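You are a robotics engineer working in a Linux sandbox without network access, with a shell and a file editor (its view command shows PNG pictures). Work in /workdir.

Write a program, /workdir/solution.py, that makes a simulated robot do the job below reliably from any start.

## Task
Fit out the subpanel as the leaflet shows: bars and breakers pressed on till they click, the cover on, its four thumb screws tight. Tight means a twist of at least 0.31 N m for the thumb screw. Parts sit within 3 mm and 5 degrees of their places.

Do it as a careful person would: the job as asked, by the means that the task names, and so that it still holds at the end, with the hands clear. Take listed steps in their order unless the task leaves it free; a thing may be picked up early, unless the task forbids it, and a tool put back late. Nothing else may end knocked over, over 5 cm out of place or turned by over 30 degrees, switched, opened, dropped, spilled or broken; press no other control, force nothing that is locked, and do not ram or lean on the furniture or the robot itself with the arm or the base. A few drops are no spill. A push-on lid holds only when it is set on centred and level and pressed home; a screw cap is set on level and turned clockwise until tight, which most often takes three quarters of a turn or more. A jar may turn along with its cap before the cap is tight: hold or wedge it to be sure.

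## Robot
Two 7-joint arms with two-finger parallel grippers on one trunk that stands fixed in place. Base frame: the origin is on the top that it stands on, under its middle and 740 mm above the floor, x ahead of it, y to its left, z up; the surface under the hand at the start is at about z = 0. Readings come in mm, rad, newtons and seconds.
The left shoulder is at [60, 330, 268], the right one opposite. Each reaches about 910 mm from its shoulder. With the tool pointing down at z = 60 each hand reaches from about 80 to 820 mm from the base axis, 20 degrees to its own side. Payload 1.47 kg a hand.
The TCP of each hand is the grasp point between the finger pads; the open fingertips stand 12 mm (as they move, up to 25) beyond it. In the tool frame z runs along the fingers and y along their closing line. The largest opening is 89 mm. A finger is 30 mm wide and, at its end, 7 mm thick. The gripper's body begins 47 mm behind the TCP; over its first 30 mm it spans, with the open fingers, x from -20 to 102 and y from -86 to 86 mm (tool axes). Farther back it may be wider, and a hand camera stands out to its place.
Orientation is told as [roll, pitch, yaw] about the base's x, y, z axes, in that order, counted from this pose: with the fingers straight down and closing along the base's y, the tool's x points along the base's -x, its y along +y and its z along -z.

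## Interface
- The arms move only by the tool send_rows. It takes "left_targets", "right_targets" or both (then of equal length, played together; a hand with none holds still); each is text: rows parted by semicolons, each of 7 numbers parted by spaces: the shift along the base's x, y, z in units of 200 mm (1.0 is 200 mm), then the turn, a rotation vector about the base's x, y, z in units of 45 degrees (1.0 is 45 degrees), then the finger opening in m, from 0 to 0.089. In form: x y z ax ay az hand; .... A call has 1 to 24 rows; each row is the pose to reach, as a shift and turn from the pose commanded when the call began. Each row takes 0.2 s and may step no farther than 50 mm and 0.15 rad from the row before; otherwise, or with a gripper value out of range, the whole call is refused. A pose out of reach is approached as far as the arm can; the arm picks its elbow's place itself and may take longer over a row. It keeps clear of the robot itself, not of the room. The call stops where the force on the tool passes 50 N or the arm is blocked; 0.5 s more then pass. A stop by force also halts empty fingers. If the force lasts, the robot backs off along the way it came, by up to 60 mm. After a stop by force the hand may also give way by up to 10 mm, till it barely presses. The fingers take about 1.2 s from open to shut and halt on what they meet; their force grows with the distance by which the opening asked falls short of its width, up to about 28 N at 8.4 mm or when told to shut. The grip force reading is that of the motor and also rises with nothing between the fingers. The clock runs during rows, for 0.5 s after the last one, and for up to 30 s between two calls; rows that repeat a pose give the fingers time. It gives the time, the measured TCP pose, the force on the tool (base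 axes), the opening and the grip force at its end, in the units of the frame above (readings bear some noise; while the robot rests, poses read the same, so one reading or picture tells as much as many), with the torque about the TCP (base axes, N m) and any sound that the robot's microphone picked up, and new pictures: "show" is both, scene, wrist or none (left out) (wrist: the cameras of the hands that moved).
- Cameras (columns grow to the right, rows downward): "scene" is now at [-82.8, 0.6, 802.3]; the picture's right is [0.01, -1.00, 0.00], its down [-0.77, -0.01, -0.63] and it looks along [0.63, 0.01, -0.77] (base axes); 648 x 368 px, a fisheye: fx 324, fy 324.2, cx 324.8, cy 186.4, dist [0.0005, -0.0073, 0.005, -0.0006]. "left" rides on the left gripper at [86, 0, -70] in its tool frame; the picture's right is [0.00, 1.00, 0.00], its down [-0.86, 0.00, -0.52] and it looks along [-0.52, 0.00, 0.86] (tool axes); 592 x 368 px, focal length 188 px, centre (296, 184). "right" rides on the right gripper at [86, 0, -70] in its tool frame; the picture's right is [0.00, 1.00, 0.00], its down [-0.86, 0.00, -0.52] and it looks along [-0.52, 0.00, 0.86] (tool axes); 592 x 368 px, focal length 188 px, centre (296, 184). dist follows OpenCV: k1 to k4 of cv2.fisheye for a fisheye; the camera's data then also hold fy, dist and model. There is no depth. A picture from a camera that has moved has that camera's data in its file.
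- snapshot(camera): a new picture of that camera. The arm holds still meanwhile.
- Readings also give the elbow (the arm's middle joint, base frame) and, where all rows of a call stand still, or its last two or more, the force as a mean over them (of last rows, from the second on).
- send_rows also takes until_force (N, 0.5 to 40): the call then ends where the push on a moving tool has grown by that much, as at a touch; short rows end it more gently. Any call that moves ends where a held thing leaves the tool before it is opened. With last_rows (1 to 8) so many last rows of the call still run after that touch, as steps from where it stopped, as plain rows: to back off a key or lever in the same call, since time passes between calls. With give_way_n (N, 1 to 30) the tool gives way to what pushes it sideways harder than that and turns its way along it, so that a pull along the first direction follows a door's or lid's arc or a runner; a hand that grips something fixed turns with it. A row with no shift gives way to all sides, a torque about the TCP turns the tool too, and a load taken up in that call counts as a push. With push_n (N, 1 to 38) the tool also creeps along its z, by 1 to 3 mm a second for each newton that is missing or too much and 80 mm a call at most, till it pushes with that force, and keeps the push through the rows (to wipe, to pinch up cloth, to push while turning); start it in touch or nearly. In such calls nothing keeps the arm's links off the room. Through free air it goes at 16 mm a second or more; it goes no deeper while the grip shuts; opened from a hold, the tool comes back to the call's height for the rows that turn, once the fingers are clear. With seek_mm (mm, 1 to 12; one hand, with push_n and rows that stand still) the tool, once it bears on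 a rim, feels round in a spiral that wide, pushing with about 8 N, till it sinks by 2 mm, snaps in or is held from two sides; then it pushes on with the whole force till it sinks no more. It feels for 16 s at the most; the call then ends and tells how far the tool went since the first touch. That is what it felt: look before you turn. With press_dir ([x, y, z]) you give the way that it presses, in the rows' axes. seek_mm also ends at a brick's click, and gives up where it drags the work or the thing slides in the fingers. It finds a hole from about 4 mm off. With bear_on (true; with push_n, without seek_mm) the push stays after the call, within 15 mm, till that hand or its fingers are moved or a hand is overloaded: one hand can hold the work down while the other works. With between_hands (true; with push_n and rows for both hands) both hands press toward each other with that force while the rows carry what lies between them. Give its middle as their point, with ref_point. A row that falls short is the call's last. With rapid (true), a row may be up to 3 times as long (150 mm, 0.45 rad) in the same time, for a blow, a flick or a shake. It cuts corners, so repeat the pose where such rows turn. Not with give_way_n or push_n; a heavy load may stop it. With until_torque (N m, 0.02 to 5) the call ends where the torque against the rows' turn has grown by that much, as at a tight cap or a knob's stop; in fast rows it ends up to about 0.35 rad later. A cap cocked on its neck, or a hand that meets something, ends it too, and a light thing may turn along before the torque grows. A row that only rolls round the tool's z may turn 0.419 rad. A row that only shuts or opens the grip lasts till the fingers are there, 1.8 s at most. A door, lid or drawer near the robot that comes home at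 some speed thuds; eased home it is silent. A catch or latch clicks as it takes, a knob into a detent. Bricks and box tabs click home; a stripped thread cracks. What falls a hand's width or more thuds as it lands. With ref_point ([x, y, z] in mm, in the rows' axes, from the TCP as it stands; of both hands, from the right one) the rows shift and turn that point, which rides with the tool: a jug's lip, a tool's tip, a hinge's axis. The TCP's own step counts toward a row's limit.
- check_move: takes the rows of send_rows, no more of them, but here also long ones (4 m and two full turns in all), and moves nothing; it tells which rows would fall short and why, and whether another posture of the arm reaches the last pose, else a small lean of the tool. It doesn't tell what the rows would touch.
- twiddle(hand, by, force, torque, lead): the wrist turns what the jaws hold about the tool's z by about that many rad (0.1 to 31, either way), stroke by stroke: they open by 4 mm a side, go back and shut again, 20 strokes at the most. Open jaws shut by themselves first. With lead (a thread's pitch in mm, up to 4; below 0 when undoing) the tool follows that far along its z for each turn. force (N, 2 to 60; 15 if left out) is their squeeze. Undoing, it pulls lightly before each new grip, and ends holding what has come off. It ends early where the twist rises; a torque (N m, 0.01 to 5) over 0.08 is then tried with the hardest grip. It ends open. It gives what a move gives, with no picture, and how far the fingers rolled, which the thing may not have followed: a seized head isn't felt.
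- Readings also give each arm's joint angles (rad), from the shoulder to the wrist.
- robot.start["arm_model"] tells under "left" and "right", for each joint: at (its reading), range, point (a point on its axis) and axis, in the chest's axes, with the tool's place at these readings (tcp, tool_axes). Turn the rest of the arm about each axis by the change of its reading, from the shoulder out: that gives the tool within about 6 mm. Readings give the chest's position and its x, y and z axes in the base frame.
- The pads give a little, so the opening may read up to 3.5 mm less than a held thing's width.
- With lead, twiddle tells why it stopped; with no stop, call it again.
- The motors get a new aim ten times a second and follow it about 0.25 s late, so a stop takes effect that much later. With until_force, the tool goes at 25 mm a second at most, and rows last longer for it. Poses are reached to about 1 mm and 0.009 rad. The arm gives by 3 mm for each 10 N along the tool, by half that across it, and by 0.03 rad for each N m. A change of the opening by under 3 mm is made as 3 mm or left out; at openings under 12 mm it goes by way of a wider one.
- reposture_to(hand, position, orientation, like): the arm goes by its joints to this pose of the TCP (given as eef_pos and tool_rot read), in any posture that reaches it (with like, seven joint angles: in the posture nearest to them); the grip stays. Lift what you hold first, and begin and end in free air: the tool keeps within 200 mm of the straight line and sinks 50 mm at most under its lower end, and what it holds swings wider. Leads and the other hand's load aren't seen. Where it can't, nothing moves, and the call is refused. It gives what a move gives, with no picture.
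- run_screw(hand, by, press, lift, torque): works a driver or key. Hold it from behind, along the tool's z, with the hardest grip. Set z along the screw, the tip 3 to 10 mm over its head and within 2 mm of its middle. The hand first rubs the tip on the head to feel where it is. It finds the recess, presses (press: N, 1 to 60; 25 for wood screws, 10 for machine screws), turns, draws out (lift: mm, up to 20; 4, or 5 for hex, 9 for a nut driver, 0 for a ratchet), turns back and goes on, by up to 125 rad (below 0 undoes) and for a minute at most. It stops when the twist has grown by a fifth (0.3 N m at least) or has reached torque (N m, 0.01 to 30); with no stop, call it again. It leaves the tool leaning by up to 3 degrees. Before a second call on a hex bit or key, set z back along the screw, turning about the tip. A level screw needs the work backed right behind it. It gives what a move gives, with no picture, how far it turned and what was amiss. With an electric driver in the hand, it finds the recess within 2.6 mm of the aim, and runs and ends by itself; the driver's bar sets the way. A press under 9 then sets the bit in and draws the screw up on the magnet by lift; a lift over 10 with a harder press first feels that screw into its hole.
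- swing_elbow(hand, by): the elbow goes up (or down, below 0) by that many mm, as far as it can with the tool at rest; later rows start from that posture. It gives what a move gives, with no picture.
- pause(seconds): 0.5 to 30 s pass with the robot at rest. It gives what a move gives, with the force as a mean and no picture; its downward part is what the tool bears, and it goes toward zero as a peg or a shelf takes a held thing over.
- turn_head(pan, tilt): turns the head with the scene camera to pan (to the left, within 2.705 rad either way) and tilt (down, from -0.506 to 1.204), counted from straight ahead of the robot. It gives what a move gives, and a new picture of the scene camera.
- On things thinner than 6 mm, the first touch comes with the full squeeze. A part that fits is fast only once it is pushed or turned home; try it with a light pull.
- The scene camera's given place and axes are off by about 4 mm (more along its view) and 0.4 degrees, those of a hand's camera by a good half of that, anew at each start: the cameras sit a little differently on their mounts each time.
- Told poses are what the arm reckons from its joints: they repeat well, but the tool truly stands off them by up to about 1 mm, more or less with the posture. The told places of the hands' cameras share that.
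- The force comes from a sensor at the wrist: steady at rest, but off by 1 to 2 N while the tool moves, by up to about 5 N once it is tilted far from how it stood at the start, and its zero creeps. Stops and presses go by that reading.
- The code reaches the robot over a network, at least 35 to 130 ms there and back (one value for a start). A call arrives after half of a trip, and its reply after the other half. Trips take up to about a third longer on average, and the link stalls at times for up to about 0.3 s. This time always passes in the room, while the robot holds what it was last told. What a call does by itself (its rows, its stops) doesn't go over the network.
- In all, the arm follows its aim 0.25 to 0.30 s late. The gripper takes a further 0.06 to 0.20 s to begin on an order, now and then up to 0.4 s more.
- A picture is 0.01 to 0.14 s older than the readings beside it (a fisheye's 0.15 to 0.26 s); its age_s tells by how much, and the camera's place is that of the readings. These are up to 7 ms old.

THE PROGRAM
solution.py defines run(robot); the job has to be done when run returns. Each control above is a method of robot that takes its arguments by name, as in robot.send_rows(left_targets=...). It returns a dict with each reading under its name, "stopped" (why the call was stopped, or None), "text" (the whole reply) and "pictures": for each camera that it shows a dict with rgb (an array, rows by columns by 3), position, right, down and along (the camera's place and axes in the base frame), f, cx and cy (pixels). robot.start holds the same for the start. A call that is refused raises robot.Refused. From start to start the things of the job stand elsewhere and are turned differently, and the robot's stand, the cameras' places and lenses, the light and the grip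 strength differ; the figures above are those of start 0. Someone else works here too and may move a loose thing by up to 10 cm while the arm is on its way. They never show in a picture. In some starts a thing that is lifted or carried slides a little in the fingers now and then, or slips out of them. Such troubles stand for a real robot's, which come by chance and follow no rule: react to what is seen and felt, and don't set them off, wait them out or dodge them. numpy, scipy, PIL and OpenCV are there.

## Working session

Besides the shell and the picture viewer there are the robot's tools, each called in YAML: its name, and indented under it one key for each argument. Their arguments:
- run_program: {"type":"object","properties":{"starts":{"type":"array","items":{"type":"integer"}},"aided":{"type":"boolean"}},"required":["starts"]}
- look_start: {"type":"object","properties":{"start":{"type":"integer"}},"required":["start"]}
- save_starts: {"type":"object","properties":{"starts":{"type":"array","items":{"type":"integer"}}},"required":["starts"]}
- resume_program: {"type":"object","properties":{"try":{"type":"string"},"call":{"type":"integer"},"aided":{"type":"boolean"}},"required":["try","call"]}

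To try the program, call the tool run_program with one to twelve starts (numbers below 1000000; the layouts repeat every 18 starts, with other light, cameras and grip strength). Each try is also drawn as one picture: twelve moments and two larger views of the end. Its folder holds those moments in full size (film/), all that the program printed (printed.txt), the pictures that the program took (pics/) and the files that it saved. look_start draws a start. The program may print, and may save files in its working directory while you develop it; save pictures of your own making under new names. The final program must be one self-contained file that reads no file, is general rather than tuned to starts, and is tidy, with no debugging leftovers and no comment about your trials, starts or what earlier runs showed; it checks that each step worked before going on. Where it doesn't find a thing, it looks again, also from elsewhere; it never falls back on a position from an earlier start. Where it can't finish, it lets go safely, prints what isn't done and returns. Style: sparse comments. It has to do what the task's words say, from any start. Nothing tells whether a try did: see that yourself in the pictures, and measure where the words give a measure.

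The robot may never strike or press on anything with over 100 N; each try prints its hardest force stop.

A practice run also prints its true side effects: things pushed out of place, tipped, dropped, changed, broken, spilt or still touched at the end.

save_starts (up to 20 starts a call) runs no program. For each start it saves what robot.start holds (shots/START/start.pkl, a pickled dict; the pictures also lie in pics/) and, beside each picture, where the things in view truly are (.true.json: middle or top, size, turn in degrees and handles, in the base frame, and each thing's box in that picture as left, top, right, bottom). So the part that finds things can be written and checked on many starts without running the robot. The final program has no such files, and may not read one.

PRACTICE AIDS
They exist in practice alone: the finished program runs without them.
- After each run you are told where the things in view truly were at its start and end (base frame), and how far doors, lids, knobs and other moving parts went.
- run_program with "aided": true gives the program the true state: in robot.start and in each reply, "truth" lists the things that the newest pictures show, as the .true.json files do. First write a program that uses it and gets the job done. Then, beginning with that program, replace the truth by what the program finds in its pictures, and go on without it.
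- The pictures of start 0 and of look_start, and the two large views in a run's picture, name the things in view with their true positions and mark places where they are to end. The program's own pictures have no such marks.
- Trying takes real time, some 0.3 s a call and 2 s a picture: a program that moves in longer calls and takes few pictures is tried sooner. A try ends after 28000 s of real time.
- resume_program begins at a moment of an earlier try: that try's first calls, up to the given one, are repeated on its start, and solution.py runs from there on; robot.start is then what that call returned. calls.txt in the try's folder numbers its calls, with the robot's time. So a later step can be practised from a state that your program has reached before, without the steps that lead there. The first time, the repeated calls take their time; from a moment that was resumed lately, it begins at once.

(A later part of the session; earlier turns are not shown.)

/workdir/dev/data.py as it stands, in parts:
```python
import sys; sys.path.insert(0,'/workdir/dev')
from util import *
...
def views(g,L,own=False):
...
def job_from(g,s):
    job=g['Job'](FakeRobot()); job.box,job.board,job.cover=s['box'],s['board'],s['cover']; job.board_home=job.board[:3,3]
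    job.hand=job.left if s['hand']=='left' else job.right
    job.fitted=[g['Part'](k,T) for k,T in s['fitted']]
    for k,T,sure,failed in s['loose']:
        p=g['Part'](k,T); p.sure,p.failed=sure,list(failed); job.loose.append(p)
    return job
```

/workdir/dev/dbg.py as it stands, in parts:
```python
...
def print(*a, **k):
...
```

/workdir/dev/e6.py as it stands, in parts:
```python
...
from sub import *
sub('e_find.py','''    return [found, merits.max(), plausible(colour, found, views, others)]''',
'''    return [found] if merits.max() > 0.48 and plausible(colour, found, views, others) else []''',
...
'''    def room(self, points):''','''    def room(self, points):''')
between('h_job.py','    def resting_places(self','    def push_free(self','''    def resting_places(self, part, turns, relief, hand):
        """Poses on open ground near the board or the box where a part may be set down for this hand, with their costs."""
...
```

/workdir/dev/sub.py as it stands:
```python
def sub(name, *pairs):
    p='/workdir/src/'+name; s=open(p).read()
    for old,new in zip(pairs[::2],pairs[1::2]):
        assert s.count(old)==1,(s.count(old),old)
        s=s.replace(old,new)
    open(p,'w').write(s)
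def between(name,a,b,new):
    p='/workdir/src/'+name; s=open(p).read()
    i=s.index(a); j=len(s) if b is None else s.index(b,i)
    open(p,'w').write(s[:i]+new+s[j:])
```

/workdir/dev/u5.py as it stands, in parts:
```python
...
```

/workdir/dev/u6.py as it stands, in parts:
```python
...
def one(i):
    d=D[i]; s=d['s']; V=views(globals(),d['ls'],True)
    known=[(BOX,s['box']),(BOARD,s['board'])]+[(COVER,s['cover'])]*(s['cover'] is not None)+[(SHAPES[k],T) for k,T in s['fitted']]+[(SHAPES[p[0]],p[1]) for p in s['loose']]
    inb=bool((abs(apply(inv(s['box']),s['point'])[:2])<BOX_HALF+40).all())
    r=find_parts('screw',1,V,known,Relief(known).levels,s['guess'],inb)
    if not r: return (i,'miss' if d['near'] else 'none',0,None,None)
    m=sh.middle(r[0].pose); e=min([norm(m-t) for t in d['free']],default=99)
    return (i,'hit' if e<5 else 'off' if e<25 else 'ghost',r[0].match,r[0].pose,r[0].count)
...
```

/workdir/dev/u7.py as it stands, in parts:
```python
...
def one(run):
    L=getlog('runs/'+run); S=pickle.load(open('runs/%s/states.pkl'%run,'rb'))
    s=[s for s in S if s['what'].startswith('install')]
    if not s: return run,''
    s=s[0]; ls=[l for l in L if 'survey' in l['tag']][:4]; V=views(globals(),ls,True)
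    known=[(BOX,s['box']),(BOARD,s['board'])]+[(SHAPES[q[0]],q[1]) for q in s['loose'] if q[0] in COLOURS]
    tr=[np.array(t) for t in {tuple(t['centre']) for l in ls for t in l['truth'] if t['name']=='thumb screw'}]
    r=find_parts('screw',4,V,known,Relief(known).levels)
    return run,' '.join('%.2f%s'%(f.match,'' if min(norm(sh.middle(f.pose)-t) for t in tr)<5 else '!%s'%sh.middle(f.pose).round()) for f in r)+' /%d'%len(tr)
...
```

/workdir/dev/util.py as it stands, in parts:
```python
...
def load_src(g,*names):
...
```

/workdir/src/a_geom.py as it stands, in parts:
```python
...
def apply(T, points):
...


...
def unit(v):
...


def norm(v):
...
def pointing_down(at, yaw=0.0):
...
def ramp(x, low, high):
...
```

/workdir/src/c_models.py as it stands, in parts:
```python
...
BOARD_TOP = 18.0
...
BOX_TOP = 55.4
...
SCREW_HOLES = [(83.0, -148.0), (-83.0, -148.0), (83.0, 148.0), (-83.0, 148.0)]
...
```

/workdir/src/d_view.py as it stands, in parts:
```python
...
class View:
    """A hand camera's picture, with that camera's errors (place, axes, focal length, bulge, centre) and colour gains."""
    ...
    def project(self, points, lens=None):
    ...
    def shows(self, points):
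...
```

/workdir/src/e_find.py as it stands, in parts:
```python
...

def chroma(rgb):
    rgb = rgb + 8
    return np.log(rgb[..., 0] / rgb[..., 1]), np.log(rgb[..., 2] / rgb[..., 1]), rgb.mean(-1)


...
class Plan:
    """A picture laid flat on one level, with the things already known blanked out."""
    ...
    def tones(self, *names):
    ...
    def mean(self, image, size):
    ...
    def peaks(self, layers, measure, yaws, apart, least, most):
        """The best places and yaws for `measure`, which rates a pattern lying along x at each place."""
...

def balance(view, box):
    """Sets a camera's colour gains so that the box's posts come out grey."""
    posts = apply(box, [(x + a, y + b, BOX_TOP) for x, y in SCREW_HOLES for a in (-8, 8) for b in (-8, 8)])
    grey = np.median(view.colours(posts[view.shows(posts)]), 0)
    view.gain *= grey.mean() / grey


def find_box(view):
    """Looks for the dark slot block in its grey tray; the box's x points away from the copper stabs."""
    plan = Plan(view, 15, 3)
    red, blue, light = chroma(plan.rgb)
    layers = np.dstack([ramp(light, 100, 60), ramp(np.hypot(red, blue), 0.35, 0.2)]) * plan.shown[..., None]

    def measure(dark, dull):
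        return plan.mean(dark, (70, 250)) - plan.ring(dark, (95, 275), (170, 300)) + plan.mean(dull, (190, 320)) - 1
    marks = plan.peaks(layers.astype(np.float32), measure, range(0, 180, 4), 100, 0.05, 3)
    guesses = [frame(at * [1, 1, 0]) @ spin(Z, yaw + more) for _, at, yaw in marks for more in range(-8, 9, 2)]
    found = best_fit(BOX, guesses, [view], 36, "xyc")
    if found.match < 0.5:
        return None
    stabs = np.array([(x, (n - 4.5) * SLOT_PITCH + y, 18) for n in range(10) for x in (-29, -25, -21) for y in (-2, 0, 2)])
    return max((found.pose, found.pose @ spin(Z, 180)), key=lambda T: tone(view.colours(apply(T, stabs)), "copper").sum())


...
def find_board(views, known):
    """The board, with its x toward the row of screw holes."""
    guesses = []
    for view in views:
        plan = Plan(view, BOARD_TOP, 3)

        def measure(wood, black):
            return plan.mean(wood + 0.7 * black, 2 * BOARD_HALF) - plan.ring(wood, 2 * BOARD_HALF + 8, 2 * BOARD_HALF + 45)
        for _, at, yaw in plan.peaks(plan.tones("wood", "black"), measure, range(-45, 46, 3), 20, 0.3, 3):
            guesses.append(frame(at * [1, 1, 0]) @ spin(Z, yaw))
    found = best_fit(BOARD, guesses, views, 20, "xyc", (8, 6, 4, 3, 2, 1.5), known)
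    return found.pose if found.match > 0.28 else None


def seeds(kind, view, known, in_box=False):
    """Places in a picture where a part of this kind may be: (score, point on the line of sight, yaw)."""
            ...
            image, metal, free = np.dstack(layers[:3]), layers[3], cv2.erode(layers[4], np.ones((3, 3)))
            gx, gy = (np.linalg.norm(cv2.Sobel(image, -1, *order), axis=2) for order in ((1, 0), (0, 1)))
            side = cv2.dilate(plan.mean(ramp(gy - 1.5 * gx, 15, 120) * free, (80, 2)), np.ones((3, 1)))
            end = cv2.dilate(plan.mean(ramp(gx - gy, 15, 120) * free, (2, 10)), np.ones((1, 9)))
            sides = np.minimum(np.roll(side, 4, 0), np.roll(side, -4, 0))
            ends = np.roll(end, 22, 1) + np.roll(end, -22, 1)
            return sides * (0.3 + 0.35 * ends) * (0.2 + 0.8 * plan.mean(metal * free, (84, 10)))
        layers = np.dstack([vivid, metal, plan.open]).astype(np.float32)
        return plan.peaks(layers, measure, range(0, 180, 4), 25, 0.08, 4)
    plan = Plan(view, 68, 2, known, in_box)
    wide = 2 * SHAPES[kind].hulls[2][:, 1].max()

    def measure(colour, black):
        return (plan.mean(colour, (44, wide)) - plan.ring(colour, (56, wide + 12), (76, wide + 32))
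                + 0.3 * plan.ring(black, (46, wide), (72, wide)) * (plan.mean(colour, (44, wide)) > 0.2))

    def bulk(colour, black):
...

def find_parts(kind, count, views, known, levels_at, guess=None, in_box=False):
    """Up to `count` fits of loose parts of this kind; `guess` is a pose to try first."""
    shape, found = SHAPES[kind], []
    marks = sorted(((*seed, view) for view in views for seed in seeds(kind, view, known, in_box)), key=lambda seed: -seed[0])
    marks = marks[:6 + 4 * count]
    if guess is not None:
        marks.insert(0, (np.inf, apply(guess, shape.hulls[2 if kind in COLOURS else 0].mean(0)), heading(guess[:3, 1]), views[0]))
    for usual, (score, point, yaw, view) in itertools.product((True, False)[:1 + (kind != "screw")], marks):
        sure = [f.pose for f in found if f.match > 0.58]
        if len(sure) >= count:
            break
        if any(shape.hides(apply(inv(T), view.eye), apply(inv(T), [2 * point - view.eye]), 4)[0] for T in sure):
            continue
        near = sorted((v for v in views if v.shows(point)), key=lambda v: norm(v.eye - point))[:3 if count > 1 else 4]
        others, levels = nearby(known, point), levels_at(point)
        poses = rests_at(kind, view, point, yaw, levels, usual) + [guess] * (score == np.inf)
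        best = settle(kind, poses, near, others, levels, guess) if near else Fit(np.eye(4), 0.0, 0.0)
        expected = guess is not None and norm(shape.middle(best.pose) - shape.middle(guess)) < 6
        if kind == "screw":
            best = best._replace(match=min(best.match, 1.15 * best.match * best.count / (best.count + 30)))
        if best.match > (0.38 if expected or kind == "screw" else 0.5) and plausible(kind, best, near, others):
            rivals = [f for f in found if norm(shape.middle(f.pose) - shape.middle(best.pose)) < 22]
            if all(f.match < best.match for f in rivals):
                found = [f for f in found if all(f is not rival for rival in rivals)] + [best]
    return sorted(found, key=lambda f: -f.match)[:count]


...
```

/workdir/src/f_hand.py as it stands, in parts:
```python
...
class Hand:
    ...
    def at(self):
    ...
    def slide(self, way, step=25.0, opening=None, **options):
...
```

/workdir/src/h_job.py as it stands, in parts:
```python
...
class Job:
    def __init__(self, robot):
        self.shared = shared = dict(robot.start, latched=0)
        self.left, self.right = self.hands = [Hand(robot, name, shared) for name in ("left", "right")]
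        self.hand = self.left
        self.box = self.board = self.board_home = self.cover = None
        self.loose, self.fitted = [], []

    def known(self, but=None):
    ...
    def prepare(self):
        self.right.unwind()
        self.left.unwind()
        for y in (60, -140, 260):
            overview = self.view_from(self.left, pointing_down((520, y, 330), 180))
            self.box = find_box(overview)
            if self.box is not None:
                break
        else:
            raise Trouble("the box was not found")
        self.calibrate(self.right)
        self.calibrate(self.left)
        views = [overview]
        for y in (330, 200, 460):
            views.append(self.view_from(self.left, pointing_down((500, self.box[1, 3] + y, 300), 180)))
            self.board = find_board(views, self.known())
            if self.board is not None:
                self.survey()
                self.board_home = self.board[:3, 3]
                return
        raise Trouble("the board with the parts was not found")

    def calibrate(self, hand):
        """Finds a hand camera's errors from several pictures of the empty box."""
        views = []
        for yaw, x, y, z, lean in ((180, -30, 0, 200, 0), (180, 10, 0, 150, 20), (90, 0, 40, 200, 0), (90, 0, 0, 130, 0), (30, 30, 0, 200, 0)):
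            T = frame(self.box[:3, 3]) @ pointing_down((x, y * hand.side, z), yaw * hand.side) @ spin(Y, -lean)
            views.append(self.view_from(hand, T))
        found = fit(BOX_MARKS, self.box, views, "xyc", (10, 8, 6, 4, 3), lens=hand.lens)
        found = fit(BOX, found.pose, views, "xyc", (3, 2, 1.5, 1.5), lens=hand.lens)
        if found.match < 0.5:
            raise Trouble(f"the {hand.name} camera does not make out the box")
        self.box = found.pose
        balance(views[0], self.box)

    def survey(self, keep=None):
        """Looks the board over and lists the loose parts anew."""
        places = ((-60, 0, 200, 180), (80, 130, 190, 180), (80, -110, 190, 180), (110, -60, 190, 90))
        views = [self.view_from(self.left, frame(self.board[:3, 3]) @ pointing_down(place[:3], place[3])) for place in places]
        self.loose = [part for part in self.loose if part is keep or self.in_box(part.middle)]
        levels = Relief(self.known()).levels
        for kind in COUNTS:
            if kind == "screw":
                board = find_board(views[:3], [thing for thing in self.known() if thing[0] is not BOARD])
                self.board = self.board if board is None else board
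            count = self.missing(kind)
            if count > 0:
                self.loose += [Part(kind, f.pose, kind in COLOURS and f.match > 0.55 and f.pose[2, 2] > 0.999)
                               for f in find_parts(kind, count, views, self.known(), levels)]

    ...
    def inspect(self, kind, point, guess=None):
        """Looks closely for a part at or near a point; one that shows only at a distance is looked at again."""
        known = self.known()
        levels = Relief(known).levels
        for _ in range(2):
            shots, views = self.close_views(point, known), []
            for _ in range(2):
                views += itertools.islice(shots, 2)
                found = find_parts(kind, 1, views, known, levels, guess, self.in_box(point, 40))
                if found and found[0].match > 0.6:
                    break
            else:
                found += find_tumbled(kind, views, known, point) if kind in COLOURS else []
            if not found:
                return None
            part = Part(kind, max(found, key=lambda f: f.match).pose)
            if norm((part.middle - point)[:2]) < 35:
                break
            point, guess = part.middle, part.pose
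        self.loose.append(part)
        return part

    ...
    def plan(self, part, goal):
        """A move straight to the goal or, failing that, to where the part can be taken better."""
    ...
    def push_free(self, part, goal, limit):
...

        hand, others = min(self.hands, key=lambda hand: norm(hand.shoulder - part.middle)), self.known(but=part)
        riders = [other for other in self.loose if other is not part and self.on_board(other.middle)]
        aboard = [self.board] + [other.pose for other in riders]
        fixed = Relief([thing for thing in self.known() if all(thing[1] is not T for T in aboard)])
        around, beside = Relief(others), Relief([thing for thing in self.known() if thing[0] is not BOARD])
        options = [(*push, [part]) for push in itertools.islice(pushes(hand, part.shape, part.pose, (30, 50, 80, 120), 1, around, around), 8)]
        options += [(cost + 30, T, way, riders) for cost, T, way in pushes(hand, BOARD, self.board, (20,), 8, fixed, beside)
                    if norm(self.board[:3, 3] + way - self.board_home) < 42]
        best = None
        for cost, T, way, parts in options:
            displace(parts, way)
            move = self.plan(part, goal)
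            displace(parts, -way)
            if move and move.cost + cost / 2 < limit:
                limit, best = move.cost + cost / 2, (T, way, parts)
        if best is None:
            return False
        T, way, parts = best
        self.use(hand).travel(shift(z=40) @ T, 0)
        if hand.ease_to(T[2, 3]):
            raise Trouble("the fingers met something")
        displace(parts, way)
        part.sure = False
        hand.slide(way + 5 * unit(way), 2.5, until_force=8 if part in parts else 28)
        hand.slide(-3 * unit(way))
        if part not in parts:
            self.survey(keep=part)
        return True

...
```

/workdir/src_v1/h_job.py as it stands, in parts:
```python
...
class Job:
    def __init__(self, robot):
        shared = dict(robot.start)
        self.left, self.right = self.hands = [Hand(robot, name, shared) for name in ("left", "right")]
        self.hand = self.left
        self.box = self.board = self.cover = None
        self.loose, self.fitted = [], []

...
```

```bash
cd /workdir && cat > /tmp/e.py <<'EOF'
import sys; sys.path.insert(0,'/workdir/dev')
from sub import *
between('e_find.py','def balance(view, box):','def find_box(view):','''def balance(views, box):
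    """Sets a camera's gains so that its pictures of the box are of middling brightness and the box's posts are grey."""
    posts = apply(box, [(x + a, y + b, z) for x, y in SCREW_HOLES for a in (-8, 8) for b in (-8, 8) for z in (BOX_TOP,)])
    colours = np.vstack([view.at(view.img, view.project(posts[view.shows(posts)])) for view in views])
    grey = np.median(colours[colours.max(1) <= max(245, np.quantile(colours.max(1), 0.2))], 0)
    views[0].gain[:] = grey.mean() / grey * USUAL_LIGHT / np.mean([view.img.mean() for view in views])


''')
sub('e_find.py',' for z in (BOX_TOP,)])','])','(x + a, y + b, z) for x, y in SCREW','(x + a, y + b, BOX_TOP) for x, y in SCREW','''def chroma(rgb):''','''USUAL_LIGHT = 92


def chroma(rgb):''')
sub('h_job.py','balance(views[0], self.box)','balance(views, self.box)')
EOF
python3 /tmp/e.py; cat > dev/x6.py <<'EOF'
import sys,os; sys.path.insert(0,'/workdir/dev')
from data import *
load_src(globals())
D=pickle.load(open('v/surv.pkl','rb')); out=[]
for d in D:
    L=[dict(l) for l in d['L'] if l['cam']=='left' and 'calibrate' in l['tag']]; g=np.ones(3)
    for l in L: l['rgb']=cv2.imdecode(l['rgb'],1)
    V=[View(l,l['tool'],l['opening'],d['s']['lens'][0],g) for l in L]; balance(V,d['s']['box'])
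    out.append('%d:%.2f %s'%(d['st'],g.mean(),(100*(g/g.mean()-d['s']['gain'][0])).round().astype(int)))
print(' '.join(out))
EOF
python3 dev/x6.py
```

```text
0:1.05 [0 0 0] 1:1.18 [-1 -1  0] 2:0.96 [0 0 0] 3:1.09 [0 0 0] 4:0.95 [-1  0  0] 5:0.93 [-1 -1  1] 6:1.14 [0 0 0] 7:0.95 [ 1  0 -1] 8:1.02 [-1  0  1] 9:0.96 [0 0 0] 11:0.88 [-1 -1  1] 12:1.08 [-1  0  1] 13:1.04 [-1 -1  1] 14:1.31 [-1 -1 -1] 15:1.00 [0 0 0] 16:1.18 [-1  0  1] 17:0.90 [-1  0  1] 100:1.16 [-1 -1  1] 101:1.15 [ 0 -1  0] 103:1.01 [-1  0  1] 104:1.17 [-1 -1  1] 105:0.93 [-1  0  1] 106:0.96 [0 0 0] 107:1.10 [-1  0  1] 108:1.05 [ 0  0 -1] 109:1.21 [-1  0  1] 110:0.81 [0 0 0] 113:1.02 [0 0 0] 115:1.09 [-1  0  0] 117:1.01 [-1 -1  0] 118:1.02 [-1  0  0] 119:1.03 [ 0  0 -1] 122:1.01 [-1  0  1] 124:0.69 [-7 -3 10] 125:1.00 [0 0 0] 126:1.21 [-2 -1  1] 127:1.19 [-1 -1  0] 130:1.31 [0 0 0]
```

```bash
cd /workdir && cat > /tmp/e.py <<'EOF'
import sys; sys.path.insert(0,'/workdir/dev')
from sub import *
sub('e_find.py','USUAL_LIGHT = 92','USUAL_LIGHT = 88',
'''        plan = Plan(view, BOARD_TOP, 3)

        def measure(wood, black):
''','''        plan = Plan(view, BOARD_TOP, 3)
        layers = plan.tones("wood", "black")
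        glare = ramp(plan.rgb[..., 0] / view.gain[0], 240, 250) * ramp(plan.rgb[..., 1] / view.gain[1], 200, 220)
        layers[..., 0] = np.maximum(layers[..., 0], glare * plan.shown)

        def measure(wood, black):
''','plan.peaks(plan.tones("wood", "black"), measure','plan.peaks(layers, measure')
sub('h_job.py','pointing_down((500, self.box[1, 3] + y, 300), 180)','pointing_down((560, self.box[1, 3] + y, 330), 180)',
'''                self.board_home = self.board[:3, 3]
''','',
'self.box = self.board = self.board_home = self.cover = None','self.box = self.board = self.cover = None\n        self.board_pushed = np.zeros(3)',
'norm(self.board[:3, 3] + way - self.board_home) < 42','norm(self.board_pushed + way) < 42',
'''        hand.slide(way + 5 * unit(way), 2.5, until_force=8 if part in parts else 28)
        hand.slide(-3 * unit(way))
        if part not in parts:
''','''        hand.slide(way + (5 if part in parts else 12) * unit(way), 2.5, until_force=8 if part in parts else 28)
        hand.slide(-3 * unit(way))
        if part not in parts:
            self.board_pushed += way
''')
EOF
python3 /tmp/e.py; sed -i 's/; job.board_home=job.board\[:3,3\]//' dev/data.py; (python3 dev/x5.py 1; python3 dev/x5.py 1.35 "range(0,200,2)"; python3 dev/x5.py 0.72 "range(1,200,2)") 2>&1
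```

```text
1.0 38 6 -copper | 16 !screw[626 385  13] | 17 BOARD[562. 251.] | 124 !copper[637 608  12] !silver[702 183  15] | 125 BOARD[563. 252.] !silver[693 629  46] | 127 -silver
1.35 18 8 BOARD[462. 203.] | 16 !screw[626 385  13] | 108 !silver[695 583  46] | 110 -white -white | 122 !silver[679 628  46] | 124 !copper[731 582  20] !silver[702 183  18] | 126 -white
Still running in the background as job /tmp/bash_jobs.1000/65aae030dba0 (pid 11539).
```

```bash
cd /workdir && tail -1 /tmp/bash_jobs.1000/65aae030dba0/stdout; cat > /tmp/e.py <<'EOF'
import sys; sys.path.insert(0,'/workdir/dev')
from sub import *
sub('e_find.py','def find_parts(kind, count, views, known, levels_at, guess=None, in_box=False):','def find_parts(kind, count, views, known, levels_at, around, guess=None, in_box=False):',
'"""Up to `count` fits of loose parts of this kind; `guess` is a pose to try first."""','"""Up to `count` fits of loose parts of this kind around a point; `guess` is a pose to try first."""',
'''    marks = sorted(((*seed, view) for view in views for seed in seeds(kind, view, known, in_box)), key=lambda seed: -seed[0])
    marks = marks[:6 + 4 * count]
''','''    marks = [(*seed, view) for view in views for seed in seeds(kind, view, known, in_box) if norm(seed[1] - around) < 350]
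    marks = sorted(marks, key=lambda mark: -mark[0])[:6 + 4 * count]
''')
sub('h_job.py','find_parts(kind, count, views, self.known(), levels)','find_parts(kind, count, views, self.known(), levels, self.board[:3, 3])',
'find_parts(kind, 1, views, known, levels, guess,','find_parts(kind, 1, views, known, levels, point, guess,')
EOF
python3 /tmp/e.py; sed -i "s/Relief(known).levels,s\['guess'\]/Relief(known).levels,s['point'],s['guess']/" dev/u6.py dev/w12.py; sed -i "s/Relief(known).levels)/Relief(known).levels,s['board'][:3,3])/" dev/u7.py; grep -n "find_parts" dev/u5.py; dev/build.sh dev/dbg.py
```

```text
0.72 20 107 !silver[676 632  46] | 119 -screw | 125 !silver[693 629  46] | 127 -silver
```

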